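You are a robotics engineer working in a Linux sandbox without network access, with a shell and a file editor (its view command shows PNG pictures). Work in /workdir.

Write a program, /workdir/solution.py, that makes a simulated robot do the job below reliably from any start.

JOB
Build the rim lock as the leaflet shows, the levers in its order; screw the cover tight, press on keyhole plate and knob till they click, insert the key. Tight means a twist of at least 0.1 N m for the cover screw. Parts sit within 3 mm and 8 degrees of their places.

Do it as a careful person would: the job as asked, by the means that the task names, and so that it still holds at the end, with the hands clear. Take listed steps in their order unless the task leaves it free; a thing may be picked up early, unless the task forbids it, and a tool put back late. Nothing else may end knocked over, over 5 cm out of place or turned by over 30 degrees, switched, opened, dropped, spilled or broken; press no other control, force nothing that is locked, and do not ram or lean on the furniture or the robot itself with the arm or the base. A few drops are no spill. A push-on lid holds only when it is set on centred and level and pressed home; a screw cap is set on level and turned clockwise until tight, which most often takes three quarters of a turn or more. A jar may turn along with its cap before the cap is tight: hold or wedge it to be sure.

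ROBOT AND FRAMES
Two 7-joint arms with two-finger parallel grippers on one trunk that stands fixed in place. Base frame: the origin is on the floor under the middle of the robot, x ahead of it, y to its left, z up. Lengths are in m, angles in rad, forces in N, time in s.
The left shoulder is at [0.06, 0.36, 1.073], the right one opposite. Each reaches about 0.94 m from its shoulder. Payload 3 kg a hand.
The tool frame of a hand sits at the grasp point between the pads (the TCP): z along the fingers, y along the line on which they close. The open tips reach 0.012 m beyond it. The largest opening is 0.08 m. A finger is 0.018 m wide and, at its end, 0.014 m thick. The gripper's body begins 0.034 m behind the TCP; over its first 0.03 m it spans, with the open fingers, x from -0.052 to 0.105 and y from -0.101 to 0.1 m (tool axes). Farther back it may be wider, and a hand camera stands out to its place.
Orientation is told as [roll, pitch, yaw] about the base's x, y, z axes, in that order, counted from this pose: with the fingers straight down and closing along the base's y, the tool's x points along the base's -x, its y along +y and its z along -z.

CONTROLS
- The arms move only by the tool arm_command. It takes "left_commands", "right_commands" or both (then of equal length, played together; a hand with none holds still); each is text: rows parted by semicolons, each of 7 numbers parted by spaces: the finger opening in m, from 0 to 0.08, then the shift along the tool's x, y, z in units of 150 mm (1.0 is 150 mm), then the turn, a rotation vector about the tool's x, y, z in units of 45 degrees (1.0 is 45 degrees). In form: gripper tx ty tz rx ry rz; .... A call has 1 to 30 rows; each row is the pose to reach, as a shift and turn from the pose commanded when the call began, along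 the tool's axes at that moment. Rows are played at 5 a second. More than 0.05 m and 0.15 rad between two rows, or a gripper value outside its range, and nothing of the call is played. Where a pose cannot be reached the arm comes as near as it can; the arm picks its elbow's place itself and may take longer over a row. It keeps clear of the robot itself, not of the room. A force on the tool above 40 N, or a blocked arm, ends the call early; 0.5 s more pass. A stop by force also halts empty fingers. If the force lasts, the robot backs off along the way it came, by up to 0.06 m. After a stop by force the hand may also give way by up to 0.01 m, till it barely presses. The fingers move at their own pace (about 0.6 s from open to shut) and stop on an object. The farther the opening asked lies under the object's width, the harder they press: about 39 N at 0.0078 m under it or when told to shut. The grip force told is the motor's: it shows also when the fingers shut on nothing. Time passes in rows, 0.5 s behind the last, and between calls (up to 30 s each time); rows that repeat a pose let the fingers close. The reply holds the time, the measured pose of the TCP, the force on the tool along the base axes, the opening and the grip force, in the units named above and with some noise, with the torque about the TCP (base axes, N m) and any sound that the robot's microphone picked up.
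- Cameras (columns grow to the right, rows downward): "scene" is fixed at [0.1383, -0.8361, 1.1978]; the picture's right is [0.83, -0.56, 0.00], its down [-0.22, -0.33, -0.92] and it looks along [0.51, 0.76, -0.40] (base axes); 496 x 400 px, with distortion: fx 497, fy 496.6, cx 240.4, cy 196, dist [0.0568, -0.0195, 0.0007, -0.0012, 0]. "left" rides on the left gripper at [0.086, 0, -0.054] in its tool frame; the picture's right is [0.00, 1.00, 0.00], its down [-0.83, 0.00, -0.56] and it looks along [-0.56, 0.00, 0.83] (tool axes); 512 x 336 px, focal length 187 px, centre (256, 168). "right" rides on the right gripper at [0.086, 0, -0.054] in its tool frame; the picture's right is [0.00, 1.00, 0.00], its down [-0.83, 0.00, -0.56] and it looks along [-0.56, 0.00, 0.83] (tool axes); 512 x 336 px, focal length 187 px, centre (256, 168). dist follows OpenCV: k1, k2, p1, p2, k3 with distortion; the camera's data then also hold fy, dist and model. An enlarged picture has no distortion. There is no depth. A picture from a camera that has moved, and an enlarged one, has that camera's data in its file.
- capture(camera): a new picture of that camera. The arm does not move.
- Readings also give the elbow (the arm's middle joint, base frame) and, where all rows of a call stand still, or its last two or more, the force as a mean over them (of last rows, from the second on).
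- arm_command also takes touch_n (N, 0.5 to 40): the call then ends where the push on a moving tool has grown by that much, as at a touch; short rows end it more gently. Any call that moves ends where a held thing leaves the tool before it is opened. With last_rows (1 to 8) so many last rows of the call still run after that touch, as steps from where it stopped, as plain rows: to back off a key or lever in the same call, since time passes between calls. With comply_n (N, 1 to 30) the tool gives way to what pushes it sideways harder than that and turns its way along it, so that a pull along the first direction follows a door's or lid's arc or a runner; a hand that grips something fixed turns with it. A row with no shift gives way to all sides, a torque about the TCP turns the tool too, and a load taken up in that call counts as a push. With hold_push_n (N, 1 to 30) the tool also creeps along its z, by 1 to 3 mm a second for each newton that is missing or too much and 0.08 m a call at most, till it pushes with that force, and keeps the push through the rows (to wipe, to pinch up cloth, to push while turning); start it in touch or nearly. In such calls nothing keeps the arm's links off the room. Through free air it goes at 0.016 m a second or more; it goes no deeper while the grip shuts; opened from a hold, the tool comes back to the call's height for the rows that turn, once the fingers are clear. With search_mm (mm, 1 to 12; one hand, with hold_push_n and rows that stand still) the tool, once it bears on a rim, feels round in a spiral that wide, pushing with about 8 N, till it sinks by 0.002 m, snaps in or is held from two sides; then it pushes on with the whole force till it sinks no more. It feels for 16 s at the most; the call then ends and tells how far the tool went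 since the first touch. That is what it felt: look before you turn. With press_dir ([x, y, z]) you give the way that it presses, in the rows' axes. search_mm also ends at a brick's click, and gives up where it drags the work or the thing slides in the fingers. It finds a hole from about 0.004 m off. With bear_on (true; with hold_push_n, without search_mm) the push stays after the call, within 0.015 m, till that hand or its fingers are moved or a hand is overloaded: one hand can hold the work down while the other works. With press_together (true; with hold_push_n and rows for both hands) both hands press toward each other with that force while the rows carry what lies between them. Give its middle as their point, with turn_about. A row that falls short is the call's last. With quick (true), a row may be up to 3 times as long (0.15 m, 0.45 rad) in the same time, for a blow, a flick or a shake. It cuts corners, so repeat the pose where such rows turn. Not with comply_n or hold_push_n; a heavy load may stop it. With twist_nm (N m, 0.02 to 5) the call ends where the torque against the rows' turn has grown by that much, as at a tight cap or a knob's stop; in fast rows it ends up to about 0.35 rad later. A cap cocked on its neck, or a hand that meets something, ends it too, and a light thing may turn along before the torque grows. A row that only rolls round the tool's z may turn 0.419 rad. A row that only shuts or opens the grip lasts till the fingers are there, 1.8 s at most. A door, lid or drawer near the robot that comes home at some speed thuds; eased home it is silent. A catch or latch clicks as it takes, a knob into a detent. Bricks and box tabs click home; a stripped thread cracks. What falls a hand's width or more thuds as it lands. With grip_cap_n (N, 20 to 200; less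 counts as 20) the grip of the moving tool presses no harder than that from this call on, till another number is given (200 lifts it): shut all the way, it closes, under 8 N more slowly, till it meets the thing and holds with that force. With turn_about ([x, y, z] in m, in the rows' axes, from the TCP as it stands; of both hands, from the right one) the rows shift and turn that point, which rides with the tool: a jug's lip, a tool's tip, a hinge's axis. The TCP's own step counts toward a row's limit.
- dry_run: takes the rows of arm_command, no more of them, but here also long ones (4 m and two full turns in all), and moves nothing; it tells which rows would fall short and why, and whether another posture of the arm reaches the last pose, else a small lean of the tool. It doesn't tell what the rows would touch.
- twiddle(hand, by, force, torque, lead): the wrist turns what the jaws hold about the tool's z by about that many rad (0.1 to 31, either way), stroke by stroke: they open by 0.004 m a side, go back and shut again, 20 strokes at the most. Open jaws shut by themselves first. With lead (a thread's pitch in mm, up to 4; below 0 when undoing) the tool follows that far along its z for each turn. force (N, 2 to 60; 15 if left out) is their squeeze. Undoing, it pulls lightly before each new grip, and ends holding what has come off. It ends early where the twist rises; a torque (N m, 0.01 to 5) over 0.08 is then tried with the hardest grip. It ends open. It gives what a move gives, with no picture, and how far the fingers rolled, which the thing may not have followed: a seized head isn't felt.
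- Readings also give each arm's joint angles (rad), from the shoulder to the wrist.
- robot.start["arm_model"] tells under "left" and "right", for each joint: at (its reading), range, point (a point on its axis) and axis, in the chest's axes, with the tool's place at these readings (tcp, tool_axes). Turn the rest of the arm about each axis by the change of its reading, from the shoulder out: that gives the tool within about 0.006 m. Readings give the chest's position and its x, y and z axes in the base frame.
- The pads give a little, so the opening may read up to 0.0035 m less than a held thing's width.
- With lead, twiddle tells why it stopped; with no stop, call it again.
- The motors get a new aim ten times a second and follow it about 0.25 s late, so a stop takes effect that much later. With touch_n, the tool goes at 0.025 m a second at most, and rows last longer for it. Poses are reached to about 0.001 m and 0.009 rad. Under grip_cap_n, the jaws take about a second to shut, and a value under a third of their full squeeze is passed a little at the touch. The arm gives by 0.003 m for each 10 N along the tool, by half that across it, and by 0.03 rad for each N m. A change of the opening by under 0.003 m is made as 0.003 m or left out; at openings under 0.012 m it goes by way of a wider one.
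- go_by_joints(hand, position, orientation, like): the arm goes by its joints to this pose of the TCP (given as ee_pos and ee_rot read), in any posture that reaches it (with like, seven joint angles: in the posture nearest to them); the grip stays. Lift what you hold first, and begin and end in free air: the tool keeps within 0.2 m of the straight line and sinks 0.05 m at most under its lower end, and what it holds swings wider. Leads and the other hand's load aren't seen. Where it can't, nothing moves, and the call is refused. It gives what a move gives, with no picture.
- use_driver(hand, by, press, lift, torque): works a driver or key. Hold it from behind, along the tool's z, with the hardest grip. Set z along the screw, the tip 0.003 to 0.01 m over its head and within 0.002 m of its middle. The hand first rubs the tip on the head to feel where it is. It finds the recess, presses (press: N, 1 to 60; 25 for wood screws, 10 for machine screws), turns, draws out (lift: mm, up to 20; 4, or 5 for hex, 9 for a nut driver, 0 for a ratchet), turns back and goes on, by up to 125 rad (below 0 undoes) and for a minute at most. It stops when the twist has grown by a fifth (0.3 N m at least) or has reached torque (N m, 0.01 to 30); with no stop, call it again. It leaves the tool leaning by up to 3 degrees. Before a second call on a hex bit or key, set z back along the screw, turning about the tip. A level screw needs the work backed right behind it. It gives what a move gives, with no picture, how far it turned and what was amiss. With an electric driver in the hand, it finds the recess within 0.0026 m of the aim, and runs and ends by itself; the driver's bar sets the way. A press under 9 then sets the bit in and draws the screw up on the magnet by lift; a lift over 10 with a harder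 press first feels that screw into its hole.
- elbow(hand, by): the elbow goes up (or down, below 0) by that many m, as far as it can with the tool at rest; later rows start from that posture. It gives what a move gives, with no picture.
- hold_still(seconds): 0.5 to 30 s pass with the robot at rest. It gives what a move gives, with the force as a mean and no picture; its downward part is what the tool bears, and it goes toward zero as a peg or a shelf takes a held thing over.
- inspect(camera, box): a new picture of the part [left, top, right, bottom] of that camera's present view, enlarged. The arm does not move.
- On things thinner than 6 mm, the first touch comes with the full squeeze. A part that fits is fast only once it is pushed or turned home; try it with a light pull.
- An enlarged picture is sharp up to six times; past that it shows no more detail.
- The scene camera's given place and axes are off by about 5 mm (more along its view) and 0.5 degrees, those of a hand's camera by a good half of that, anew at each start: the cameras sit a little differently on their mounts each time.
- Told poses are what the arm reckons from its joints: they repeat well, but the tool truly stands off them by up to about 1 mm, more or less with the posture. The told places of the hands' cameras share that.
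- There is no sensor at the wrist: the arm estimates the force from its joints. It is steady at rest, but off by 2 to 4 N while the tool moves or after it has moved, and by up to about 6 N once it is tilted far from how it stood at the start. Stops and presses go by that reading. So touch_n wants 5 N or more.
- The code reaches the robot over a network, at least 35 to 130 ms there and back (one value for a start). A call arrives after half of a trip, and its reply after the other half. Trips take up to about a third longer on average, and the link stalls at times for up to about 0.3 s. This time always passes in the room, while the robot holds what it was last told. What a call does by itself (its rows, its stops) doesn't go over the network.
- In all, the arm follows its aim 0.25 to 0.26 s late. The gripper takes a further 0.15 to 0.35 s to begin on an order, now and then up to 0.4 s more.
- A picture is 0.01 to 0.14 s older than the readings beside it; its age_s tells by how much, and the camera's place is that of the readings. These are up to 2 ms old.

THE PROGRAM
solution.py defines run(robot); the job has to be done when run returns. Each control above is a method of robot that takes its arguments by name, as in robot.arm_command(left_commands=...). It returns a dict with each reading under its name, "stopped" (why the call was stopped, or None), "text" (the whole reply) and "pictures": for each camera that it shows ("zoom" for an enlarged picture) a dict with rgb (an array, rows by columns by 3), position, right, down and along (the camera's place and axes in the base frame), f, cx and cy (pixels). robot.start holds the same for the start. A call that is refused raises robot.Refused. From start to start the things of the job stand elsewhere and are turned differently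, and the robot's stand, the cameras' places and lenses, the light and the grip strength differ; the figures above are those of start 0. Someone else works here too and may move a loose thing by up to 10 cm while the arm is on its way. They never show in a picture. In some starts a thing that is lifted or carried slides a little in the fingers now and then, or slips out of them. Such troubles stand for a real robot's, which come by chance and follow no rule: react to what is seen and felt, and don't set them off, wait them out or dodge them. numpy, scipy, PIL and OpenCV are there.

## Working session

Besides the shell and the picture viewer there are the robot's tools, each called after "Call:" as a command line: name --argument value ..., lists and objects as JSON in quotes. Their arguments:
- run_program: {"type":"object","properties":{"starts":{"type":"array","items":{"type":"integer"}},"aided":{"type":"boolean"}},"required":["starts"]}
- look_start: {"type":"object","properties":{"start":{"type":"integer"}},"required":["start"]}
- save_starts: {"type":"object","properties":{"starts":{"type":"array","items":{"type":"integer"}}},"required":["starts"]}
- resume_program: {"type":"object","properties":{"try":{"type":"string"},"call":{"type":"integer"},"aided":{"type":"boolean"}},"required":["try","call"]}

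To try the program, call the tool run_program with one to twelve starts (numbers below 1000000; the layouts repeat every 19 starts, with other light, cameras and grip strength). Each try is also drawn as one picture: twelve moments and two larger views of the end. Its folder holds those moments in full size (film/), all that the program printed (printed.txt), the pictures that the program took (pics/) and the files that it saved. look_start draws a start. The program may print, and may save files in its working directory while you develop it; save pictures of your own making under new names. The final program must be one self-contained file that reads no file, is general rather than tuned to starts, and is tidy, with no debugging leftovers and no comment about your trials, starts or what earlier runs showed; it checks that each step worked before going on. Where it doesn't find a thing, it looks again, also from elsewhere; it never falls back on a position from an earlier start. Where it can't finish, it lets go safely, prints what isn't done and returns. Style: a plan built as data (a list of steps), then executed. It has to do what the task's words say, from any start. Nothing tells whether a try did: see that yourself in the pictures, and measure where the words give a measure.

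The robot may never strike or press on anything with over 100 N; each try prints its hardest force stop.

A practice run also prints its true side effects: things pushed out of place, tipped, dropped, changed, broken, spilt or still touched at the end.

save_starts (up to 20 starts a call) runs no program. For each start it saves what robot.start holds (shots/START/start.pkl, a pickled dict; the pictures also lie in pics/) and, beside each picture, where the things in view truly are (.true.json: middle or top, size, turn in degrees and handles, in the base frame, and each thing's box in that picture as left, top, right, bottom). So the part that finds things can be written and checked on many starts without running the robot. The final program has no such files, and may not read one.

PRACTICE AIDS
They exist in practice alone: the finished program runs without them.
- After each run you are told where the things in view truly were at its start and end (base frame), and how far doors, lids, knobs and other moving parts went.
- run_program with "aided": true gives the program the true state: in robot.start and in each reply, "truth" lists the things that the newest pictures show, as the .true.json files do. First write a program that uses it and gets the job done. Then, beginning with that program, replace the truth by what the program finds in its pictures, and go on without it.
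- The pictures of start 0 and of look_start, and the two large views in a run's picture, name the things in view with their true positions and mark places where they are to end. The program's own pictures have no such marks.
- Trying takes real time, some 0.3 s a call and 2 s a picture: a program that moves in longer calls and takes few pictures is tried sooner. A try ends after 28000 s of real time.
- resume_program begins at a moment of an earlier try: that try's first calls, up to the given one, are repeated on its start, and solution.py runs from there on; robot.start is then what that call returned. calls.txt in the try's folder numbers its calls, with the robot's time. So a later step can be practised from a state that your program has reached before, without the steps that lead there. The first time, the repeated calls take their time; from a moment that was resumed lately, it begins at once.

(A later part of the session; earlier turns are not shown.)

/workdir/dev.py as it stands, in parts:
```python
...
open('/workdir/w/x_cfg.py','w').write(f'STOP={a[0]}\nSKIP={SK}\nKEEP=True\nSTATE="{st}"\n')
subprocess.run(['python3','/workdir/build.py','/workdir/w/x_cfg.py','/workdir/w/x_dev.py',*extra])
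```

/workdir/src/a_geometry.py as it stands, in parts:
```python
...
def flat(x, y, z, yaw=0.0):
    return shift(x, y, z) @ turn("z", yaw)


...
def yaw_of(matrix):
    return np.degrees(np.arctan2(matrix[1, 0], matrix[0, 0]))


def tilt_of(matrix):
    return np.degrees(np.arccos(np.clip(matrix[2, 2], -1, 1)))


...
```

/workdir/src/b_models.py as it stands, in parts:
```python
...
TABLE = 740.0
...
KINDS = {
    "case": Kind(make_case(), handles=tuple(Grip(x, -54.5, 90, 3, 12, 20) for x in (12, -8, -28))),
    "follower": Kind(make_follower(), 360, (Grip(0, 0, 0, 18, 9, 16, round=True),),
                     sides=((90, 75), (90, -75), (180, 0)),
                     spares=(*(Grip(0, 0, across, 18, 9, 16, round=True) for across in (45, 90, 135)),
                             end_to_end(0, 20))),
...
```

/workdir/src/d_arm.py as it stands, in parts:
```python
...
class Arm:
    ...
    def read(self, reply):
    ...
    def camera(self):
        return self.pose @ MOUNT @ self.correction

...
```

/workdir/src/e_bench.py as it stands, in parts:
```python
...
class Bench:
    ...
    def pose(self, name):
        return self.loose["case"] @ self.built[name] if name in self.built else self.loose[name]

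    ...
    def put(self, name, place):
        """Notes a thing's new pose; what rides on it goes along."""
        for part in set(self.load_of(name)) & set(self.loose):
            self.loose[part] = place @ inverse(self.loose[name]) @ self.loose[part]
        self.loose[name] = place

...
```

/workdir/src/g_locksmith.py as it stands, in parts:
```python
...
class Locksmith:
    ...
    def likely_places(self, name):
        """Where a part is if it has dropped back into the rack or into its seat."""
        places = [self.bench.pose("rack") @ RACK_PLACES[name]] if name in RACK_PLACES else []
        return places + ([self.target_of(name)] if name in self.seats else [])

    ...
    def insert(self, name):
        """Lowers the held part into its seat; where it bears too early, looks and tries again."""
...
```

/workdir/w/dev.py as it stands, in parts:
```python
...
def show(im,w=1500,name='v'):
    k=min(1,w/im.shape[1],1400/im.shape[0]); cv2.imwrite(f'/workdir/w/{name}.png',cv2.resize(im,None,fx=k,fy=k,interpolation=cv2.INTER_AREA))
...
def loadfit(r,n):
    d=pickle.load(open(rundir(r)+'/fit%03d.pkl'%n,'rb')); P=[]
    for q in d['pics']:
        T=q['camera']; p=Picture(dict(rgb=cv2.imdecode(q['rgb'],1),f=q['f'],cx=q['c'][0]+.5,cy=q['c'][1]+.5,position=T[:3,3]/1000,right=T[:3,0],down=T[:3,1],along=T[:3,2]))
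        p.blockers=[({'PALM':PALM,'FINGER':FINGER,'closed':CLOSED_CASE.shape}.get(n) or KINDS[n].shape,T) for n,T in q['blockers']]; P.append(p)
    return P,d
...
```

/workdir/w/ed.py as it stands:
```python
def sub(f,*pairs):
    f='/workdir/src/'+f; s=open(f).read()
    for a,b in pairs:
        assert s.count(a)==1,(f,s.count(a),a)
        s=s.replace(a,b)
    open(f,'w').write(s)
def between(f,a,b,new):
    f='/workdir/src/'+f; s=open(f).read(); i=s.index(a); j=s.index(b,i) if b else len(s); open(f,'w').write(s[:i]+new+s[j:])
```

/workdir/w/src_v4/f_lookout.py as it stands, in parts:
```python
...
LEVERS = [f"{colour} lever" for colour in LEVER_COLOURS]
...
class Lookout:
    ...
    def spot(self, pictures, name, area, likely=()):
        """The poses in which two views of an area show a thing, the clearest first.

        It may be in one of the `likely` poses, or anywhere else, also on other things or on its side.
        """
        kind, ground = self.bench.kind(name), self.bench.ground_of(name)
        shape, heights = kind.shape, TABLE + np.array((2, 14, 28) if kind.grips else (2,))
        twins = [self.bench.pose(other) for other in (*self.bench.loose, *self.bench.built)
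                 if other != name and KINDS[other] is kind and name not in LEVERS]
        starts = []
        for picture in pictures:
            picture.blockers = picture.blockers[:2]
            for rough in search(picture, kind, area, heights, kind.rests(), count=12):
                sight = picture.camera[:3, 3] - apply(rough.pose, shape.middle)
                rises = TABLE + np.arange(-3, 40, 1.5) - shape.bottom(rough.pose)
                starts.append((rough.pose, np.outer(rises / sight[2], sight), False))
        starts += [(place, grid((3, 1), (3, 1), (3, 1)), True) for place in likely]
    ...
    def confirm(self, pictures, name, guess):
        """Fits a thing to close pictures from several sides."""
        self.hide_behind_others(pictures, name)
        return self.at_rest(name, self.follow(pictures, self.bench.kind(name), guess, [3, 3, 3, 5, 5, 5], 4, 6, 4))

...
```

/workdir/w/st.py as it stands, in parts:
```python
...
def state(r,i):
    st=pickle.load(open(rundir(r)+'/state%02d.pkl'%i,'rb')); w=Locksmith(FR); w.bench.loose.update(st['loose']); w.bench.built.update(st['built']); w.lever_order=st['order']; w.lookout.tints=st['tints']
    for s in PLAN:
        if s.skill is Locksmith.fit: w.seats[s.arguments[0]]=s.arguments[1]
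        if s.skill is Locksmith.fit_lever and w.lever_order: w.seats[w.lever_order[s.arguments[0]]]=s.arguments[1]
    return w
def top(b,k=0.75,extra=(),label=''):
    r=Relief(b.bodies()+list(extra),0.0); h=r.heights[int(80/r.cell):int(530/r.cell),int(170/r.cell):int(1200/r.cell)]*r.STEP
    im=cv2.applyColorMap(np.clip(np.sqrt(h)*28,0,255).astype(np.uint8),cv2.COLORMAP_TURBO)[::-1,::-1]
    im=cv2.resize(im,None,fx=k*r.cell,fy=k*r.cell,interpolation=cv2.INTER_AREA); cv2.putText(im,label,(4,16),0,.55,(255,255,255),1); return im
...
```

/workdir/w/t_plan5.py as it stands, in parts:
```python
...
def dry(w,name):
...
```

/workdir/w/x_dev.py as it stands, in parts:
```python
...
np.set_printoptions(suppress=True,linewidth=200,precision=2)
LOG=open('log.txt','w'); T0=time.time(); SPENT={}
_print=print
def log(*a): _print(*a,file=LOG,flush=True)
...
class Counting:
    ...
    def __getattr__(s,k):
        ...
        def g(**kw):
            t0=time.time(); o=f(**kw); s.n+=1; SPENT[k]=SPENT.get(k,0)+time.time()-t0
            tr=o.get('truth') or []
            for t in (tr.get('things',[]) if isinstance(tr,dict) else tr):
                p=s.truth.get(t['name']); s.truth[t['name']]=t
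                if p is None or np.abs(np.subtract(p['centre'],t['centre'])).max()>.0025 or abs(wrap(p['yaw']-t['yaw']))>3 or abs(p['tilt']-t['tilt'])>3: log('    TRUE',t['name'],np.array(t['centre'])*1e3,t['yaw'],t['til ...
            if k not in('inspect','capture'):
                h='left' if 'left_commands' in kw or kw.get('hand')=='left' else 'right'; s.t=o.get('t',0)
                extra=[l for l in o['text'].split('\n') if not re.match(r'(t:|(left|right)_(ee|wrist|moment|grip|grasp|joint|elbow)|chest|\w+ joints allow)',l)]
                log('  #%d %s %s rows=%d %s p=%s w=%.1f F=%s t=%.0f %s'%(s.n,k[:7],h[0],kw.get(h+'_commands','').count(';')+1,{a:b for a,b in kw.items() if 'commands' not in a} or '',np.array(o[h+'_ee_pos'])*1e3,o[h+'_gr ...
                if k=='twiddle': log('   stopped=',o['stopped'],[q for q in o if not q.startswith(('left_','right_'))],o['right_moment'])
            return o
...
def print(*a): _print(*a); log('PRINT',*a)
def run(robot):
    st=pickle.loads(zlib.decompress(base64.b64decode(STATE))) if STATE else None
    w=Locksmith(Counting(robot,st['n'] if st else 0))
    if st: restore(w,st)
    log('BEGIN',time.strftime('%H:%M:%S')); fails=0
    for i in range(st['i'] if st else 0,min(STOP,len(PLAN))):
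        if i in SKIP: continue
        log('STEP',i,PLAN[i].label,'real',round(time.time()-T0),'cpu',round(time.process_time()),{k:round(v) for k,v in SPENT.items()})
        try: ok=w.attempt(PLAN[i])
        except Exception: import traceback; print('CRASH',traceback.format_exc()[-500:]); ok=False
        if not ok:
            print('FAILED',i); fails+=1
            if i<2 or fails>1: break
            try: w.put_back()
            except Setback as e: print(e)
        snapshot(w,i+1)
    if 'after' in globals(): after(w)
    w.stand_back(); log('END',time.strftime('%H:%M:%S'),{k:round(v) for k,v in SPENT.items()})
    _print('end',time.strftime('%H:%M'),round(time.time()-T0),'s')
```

View /workdir/w/v.png

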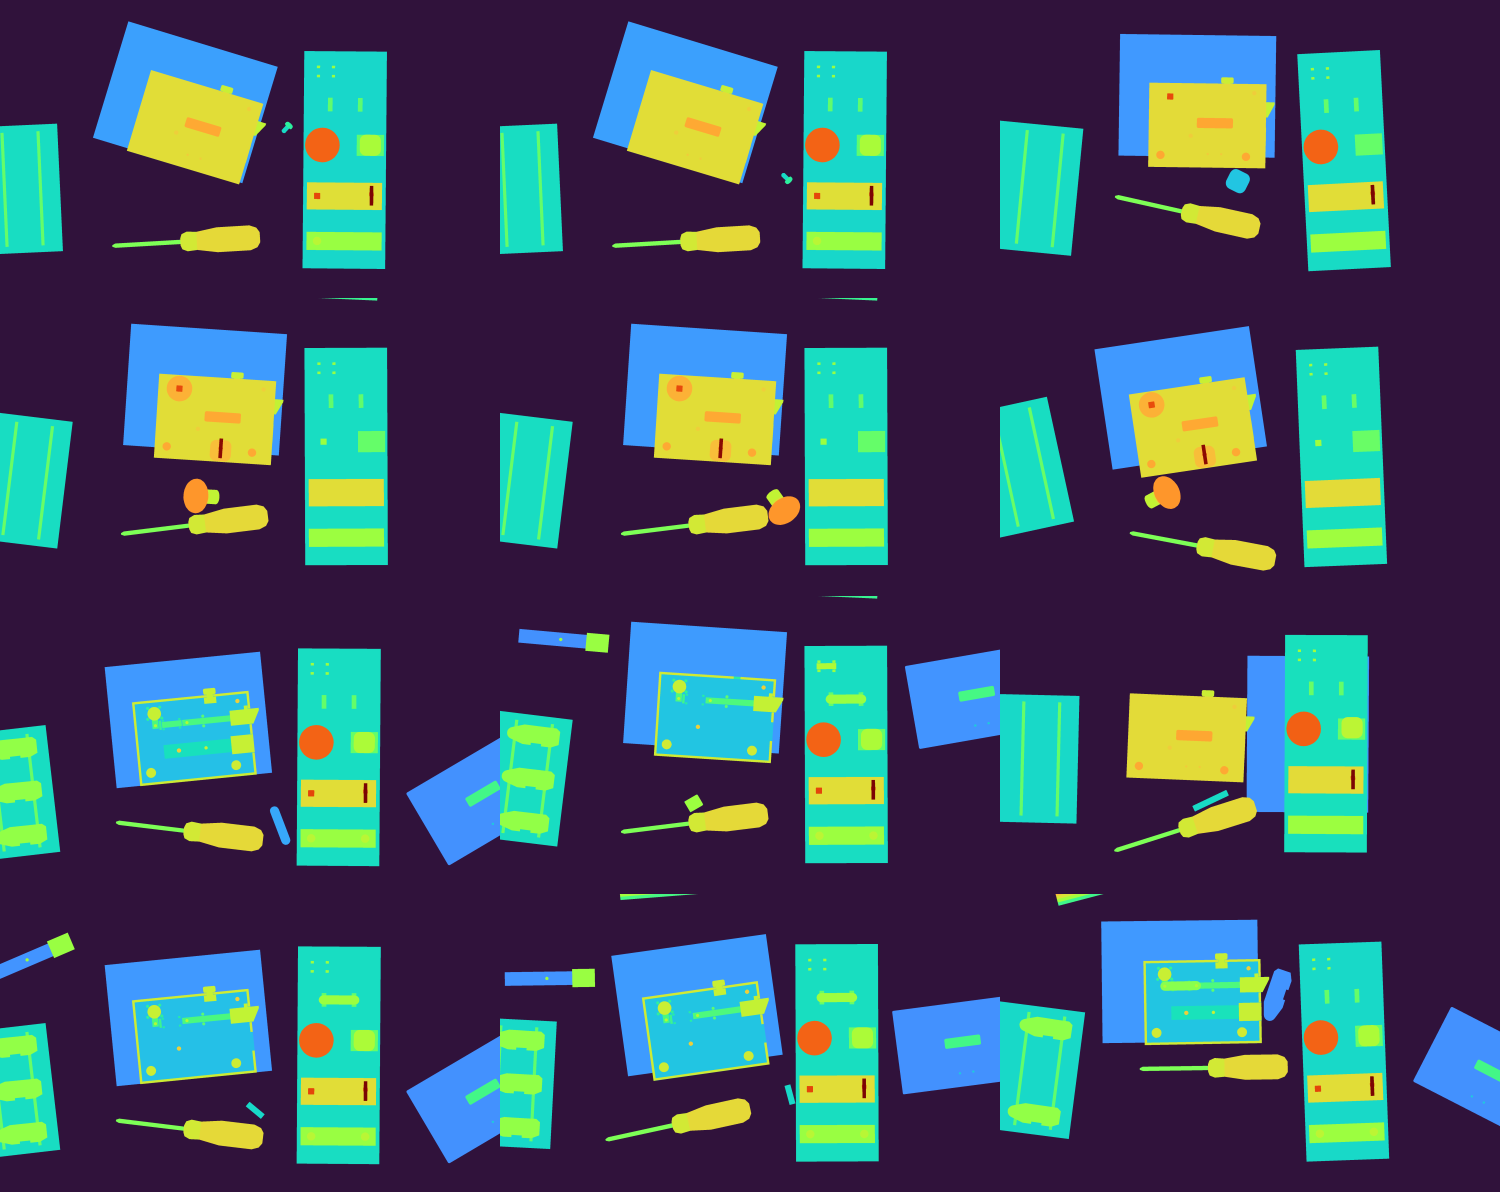

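```bash
cd /workdir/w; pkill -f t_plan5; for r in 030_start20 031_start26 031_start30 031_start33; do echo $r; grep -E "spot|slipped|PRINT" ../runs/$r/log.txt | awk '{print substr($0,1,140)}' | awk 'NR<=2 || /PRINT/' | head -8; done; grep -E "TRUE bevelled" ../runs/030_start20/log.txt
```

```text
030_start20
PRINT fit the latch: the latch slipped out of the left hand
PRINT fit the latch: the latch is not where it was
PRINT fit the latch: the latch was not found
PRINT fit the latch: the latch was not found
PRINT fit the latch: the latch was not found
PRINT fit the latch: the latch was not found
PRINT fit the latch: the latch was not found
PRINT FAILED 5
031_start26
PRINT fit lever 5: the fingers did not shut on the white lever
  fit94 spot lever p=[600.07  65.67 740.59] yaw -90.5 tilt 0.3 share 0.85 n 687 d0=[ 0.36 -0.03  0.59] [ 0.33 -0.08  0.  ]
PRINT fit the first screw: the first screw does not show in its place
PRINT fit the first screw: no way to take the first screw
PRINT fit the first screw: the first screw was not found
PRINT fit the first screw: the first screw was not found
PRINT fit the first screw: the first screw was not found
PRINT fit the first screw: the first screw was not found
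031_start30
PRINT fit the spring: the spring did not go into its place
PRINT fit lever 4: the blue lever slipped out of the right hand
PRINT fit lever 4: the blue lever is not where it was
PRINT fit lever 4: no way to take the blue lever
PRINT fit lever 4: no way to take the blue lever
PRINT fit lever 4: no way to take the blue lever
PRINT fit lever 4: no way to take the blue lever
PRINT fit lever 4: no way to take the blue lever
031_start33
PRINT fit the bolt: the bolt slipped out of the left hand
PRINT fit the bolt: the bolt is not where it was
PRINT fit lever 4: the blue lever slipped out of the right hand
PRINT fit lever 4: no way to take the blue lever
PRINT fit lever 4: no way to take the blue lever
PRINT fit lever 4: no way to take the blue lever
PRINT fit lever 4: no way to take the blue lever
PRINT fit lever 4: no way to take the blue lever
    TRUE bevelled latch [838. 286. 749.] -107.0 0
    TRUE bevelled latch [841. 284. 752.] -103.0 90
```

```bash
cd /workdir/w; grep -n -E "^  fit|PRINT|TRUE (bev|.*lever)" ../runs/030_start20/log.txt | tail -22 | cut -c1-150; echo; grep -n -E "^  fit|PRINT|TRUE .*lever" ../runs/031_start30/log.txt | grep -A22 "blue lever slipped" | cut -c1-150;  echo; grep -n -E "^  fit|PRINT|TRUE .*lever" ../runs/031_start33/log.txt | grep -B3 -A14 "blue lever slipped" | cut -c1-150
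```

```text
181:  fit66 view_lock case p=[747.09 -65.6  743.66] yaw -97.8 tilt 0.1 share 0.83 n 712 d0=[ 0.96 -0.12  0.1 ] [ 0.02 -0.06  0.06]
182:  fit67 view_lock case p=[746.41 -66.03 742.52] yaw -97.7 tilt 0.1 share 0.70 n 993 d0=[ 0.53 -0.61 -1.14] [-0.02 -0.04  0.09]
183:  fit68 in_hand snib p=[797.89 -97.88 773.3 ] yaw -97.7 tilt 0.4 share 0.87 n 242 d0=[-0.16  0.34  0.2 ] [-0.02 -0.53  0.03]
192:  fit69 view_lock case p=[747.21 -65.49 743.51] yaw -97.8 tilt 0.1 share 0.87 n 790 d0=[-0.12  0.1  -0.15] [-0.07  0.02  0.01]
193:  fit70 view_lock case p=[746.33 -65.96 742.56] yaw -97.7 tilt 0.1 share 0.71 n 1078 d0=[ 0.59 -0.8  -0.96] [ 0.03 -0.05  0.05]
194:  fit71 sits snib p=[797.97 -98.88 746.48] yaw -98.7 tilt 0.6 share 0.97 n 203 d0=[0.21 0.31 0.1 ] [-0.27  0.42 -0.92]
198:  fit72 check spring p=[ 839.54 -237.69  755.37] yaw -87.3 tilt 0.0 share 0.71 n 30 d0=[ 0.   -0.09  0.04] [-0.    0.04  0.67]
206:  fit73 view_lock case p=[747.13 -65.41 743.43] yaw -97.7 tilt 0.1 share 0.85 n 162 d0=[-0.06 -0.09 -0.08] [0.02 0.06 0.04]
207:  fit74 view_lock case p=[746.26 -65.79 742.75] yaw -97.7 tilt 0.1 share 0.69 n 973 d0=[ 0.49 -0.81 -0.68] [ 0.03 -0.11  0.01]
208:  fit75 in_hand spring p=[773.23 -40.86 760.77] yaw -98.1 tilt 0.2 share 0.78 n 47 d0=[ 0.16  0.16 -0.02] [ 0.04 -0.08 -0.08]
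217:  fit76 view_lock case p=[747.17 -65.41 743.45] yaw -97.8 tilt 0.1 share 0.89 n 251 d0=[-0.01  0.04  0.02] [ 0.04  0.05 -0.04]
218:  fit77 view_lock case p=[746.36 -65.87 742.65] yaw -97.7 tilt 0.1 share 0.70 n 1027 d0=[ 0.56 -0.74 -0.8 ] [-0.   -0.14  0.05]
219:  fit78 sits spring p=[772.86 -41.03 746.62] yaw -97.6 tilt 0.1 share 0.73 n 47 d0=[0.37 0.14 0.15] [-0.   -0.13  0.14]
226:  fit79 check bolt p=[881.99 163.57 739.73] yaw -90.5 tilt 0.1 share 0.64 n 230 d0=[ 0.77 -0.64 -0.23] [ 0.08 -0.01  0.31]
237:  fit80 check bolt p=[813.65 167.3  739.68] yaw -88.1 tilt 0.1 share 0.75 n 262 d0=[-1.07  1.34  0.27] [0.03 0.16 2.36]
250:  fit81 check bolt p=[659.58  38.2  740.08] yaw -89.8 tilt 0.1 share 0.77 n 267 d0=[-0.2  -0.42  0.08] [0.03 0.08 0.15]
258:  fit82 view_lock case p=[745.69 -64.75 743.3 ] yaw -97.7 tilt 0.1 share 0.79 n 685 d0=[-0.45 -1.56 -0.16] [-0.03 -0.14  0.07]
259:  fit83 view_lock case p=[745.94 -64.8  743.  ] yaw -97.6 tilt 0.1 share 0.69 n 984 d0=[ 0.02  0.25 -0.3 ] [0.16 0.11 0.12]
260:  fit84 in_hand bolt p=[732.72 -63.77 778.74] yaw -97.7 tilt 0.2 share 0.68 n 437 d0=[ 0.05  0.04 -0.31] [ 0.09 -0.05 -0.05]
268:  fit85 view_lock case p=[745.83 -64.83 743.5 ] yaw -97.7 tilt 0.1 share 0.83 n 1223 d0=[0.06 0.15 0.2 ] [0.09 0.11 0.01]
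269:  fit86 view_lock case p=[745.98 -64.79 742.98] yaw -97.6 tilt 0.1 share 0.69 n 1058 d0=[-0.05  0.15 -0.52] [ 0.09 -0.    0.11]
270:  fit87 sits bolt p=[732.07 -63.01 746.37] yaw -97.7 tilt 0.5 share 0.75 n 325 d0=[-0.16  0.12 -0.13] [0.4  0.18 0.01]

505:PRINT fit lever 4: the blue lever slipped out of the right hand
508:  fit92 check lever p=[719.09 -10.38 767.15] yaw -117.3 tilt 0.2 share 0.34 n 116 d0=[4.41 3.02 0.  ] [-0.   -0.01 -0.28]
509:  fit93 check lever p=[712.55 -10.32 758.39] yaw -111.1 tilt 23.1 share 0.41 n 121 d0=[ 7.35 -2.86 -8.74] [ 18.34 -14.     8.19]
510:PRINT fit lever 4: the blue lever is not where it was
515:  fit94 spot lever p=[713.38  19.84 742.22] yaw -155.5 tilt 0.6 share 0.61 n 488 d0=[-0.36  0.3  -0.78] [ 0.38  0.44 -0.26]
516:  fit95 spot lever p=[713.38  19.84 742.22] yaw -155.5 tilt 0.6 share 0.61 n 488 d0=[-0.36  0.26 -0.78] [ 0.38  0.44 -0.18]
517:  fit96 spot lever p=[713.38  19.84 742.22] yaw -155.5 tilt 0.6 share 0.61 n 488 d0=[-0.36  0.27 -0.78] [ 0.38  0.44 -0.21]
518:  fit97 spot lever p=[727.21 -71.24 753.87] yaw -81.7 tilt 0.7 share 0.45 n 150 d0=[ 0.17  1.58 -2.63] [0.68 0.11 0.93]
519:  fit98 spot lever p=[738.79 -76.73 740.  ] yaw -84.0 tilt 0.0 share 0.00 n 0 d0=[ 0.  0. -0.] [-0.  0. -0.]
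520:  fit99 spot lever p=[726.94 -70.92 755.2 ] yaw -83.3 tilt 1.9 share 0.43 n 195 d0=[-0.31  1.3  -1.3 ] [1.87 0.03 1.71]
521:  fit100 spot lever p=[738.78 -76.61 740.  ] yaw -90.8 tilt 0.0 share 0.00 n 0 d0=[-0.  0.  0.] [-0.  0.  0.]
522:  fit101 spot lever p=[721.82 -71.77 753.11] yaw -75.4 tilt 0.4 share 0.42 n 158 d0=[-0.12  0.52 -1.89] [-0.23 -0.36 -0.7 ]
523:  fit102 spot lever p=[713.42  19.81 742.14] yaw -155.6 tilt 0.6 share 0.61 n 486 d0=[-1.93 -1.21  0.64] [0.4  0.43 2.4 ]
524:  fit103 spot lever p=[730.18 -79.75 740.  ] yaw -73.7 tilt 0.0 share 0.00 n 0 d0=[-0. -0.  0.] [ 0. -0.  0.]
526:PRINT fit lever 4: no way to take the blue lever
529:  fit104 spot lever p=[714.38  20.25 742.88] yaw -155.4 tilt 0.4 share 0.61 n 473 d0=[ 0.15 -0.05 -0.12] [ 0.14 -0.42  0.12]
530:  fit105 spot lever p=[714.38  20.25 742.88] yaw -155.4 tilt 0.4 share 0.61 n 472 d0=[ 0.08 -0.06 -0.12] [ 0.14 -0.41  0.21]
531:  fit106 spot lever p=[714.38  20.25 742.88] yaw -155.4 tilt 0.4 share 0.61 n 470 d0=[ 0.08 -0.09 -0.12] [ 0.14 -0.41  0.27]
532:  fit107 spot lever p=[736.81 203.64 740.  ] yaw -92.9 tilt 0.0 share 0.00 n 0 d0=[ 0. -0.  0.] [0. 0. 0.]
533:  fit108 spot lever p=[736.68 203.62 740.  ] yaw -92.7 tilt 0.0 share 0.00 n 0 d0=[ 0. -0.  0.] [-0. -0. -0.]
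534:  fit109 spot lever p=[652.11  -8.28 741.62] yaw 24.3 tilt 2.4 share 0.41 n 333 d0=[-0.56  0.11 -1.38] [-0.47 -2.33 -0.38]
535:  fit110 spot lever p=[732.54 -65.56 740.  ] yaw -81.9 tilt 0.0 share 0.00 n 0 d0=[0. 0. 0.] [-0.  0.  0.]
536:  fit111 spot lever p=[717.57   9.91 742.27] yaw -168.2 tilt 0.3 share 0.31 n 213 d0=[0.63 0.27 0.77] [ 0.05 -0.34  0.79]

458:    TRUE blue lever [661.  -9. 741.] -89.0 0
467:  fit99 check lever p=[661.74  16.61 739.85] yaw -89.5 tilt 0.1 share 0.81 n 286 d0=[ 0.39  1.74 -0.15] [ 0.01 -0.08  0.55]
471:    TRUE blue lever [675.   2. 741.] -120.0 0
473:PRINT fit lever 4: the blue lever slipped out of the right hand
476:PRINT fit lever 4: no way to take the blue lever
480:  fit100 spot lever p=[689.39  25.55 737.8 ] yaw -120.7 tilt 0.6 share 0.85 n 657 d0=[-0.65  1.33 -2.2 ] [0.55 0.35 0.02]
481:  fit101 spot lever p=[689.39  25.55 737.79] yaw -120.7 tilt 0.7 share 0.85 n 658 d0=[-0.65  1.31 -2.21] [0.56 0.35 0.06]
482:  fit102 spot lever p=[764.32 -61.35 740.  ] yaw -87.4 tilt 0.0 share 0.00 n 0 d0=[ 0.  0. -0.] [ 0. -0. -0.]
483:  fit103 spot lever p=[730.51 152.69 740.  ] yaw -87.6 tilt 0.0 share 0.00 n 0 d0=[0. 0. 0.] [-0.  0. -0.]
484:  fit104 spot lever p=[811.83 -81.58 740.  ] yaw 92.0 tilt 0.0 share 0.00 n 0 d0=[-0.  0.  0.] [ 0.  0. -0.]
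485:  fit105 spot lever p=[767.47 -60.77 740.  ] yaw -100.2 tilt 0.0 share 0.00 n 0 d0=[0. 0. 0.] [-0.  0. -0.]
486:  fit106 spot lever p=[799.28 -85.64 740.  ] yaw 89.1 tilt 0.0 share 0.00 n 0 d0=[ 0. -0.  0.] [ 0.  0. -0.]
487:  fit107 spot lever p=[ 765.95 -120.29  740.  ] yaw 90.8 tilt 0.0 share 0.00 n 0 d0=[0. 0. 0.] [-0.  0.  0.]
488:  fit108 spot lever p=[810.07 -22.82 740.  ] yaw -91.8 tilt 0.0 share 0.00 n 0 d0=[-0.  0.  0.] [-0.  0.  0.]
489:  fit109 spot lever p=[808.58 -31.66 740.  ] yaw -88.1 tilt 0.0 share 0.00 n 0 d0=[-0. -0.  0.] [0. 0. 0.]
491:PRINT fit lever 4: no way to take the blue lever
494:  fit110 spot lever p=[690.09  25.27 737.66] yaw -120.5 tilt 0.5 share 0.79 n 634 d0=[-1.33 -0.53 -2.34] [ 0.27  0.43 -0.09]
495:  fit111 spot lever p=[690.09  25.27 737.66] yaw -120.5 tilt 0.5 share 0.79 n 634 d0=[-1.34 -0.49 -2.34] [ 0.27  0.43 -0.18]
```

```bash
cd /workdir/w; cat > /tmp/x.py <<'E'
import sys; sys.path.insert(0,'/workdir/w')
from t_plan5 import *
T=[]
for run,st_,name,fits in (('031_start30',13,'blue lever',(94,104)),('031_start33',13,'blue lever',(100,110))):
    w=state(run,st_); P=[loadfit(run,n)[0][0] for n in fits]; print([p.rgb.shape for p in P],[p.camera[:3,3] for p in P])
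    w.bench.loose[name]=flat(700,0,TABLE,-100)
    t0=time.process_time(); pl=w.lookout.spot(P,name,(570,830,-130,130),w.likely_places(name)); print('cpu',time.process_time()-t0,[(p[:3,3],round(yaw_of(p)),round(tilt_of(p))) for p in pl])
    f=w.lookout.confirm(P,name,pl[0]); print(f.pose[:3,3],f.share,f.score,time.process_time()-t0)
    w.bench.put(name,f.pose); T.append(top(w.bench)); print(dry(w,name))
show(pad(T,1))
E
python3 /tmp/x.py
```

```text
[(720, 858, 3), (729, 786, 3)] [array([ 536.92,   24.97, 1027.12]), array([ 640.06, -183.07, 1047.12])]
cpu 7.002292529 [(array([713.05,  19.9 , 743.5 ]), -155, 0), (array([726.37, -70.52, 755.18]), -82, 0)]
[713.05  19.9  743.5 ] 0.6302952503209243 0.6056261602887941 7.304196929
l0*70>0,r0/0
[(720, 819, 3), (732, 747, 3)] [array([ 518.79,   17.56, 1029.94]), array([ 626.53, -196.12, 1050.76])]
cpu 5.863091785 [(array([689.85,  25.63, 740.45]), -120, 1), (array([723.14, 148.53, 757.55]), -88, 0)]
[689.81  25.61 740.51] 0.7671232876712328 0.7429999138450935 6.122557105
r3/3
```

View /workdir/w/v.png

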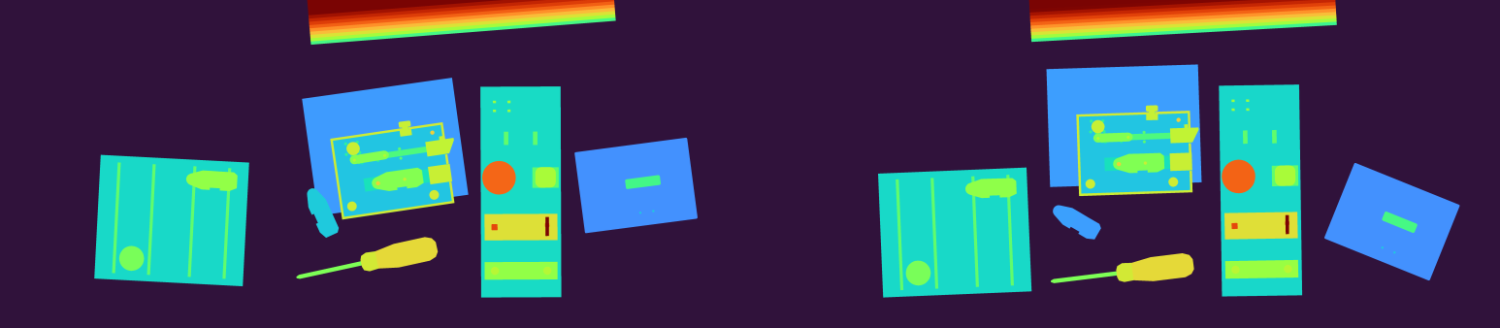

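```bash
cd /workdir/w; python3 - <<'E'
from ed import *
sub('f_lookout.py',("""                 if other != name and KINDS[other] is kind and name not in LEVERS]""","""                 if other != name and KINDS[other] is kind and (other in self.bench.loose or name not in LEVERS)]"""))
s=open('x_dev.py').read()
s=s.replace("            t0=time.time(); o=f(**kw)","            if time.time()-T0>CAP[0]: CAP[0]=1e9; raise TimeoutError('real time cap')\n            t0=time.time(); o=f(**kw)").replace("SPENT={}\n","SPENT={}; CAP=[80*60]\n").replace("if i<2 or fails>1: break","if i<2 or fails>1 or CAP[0]>1e8: break")
open('x_dev.py','w').write(s)
E
cd ..; awk 'length>120{print FILENAME": "FNR}' src/*.py; python3 dev.py 99
```

```text
2213 lines
```

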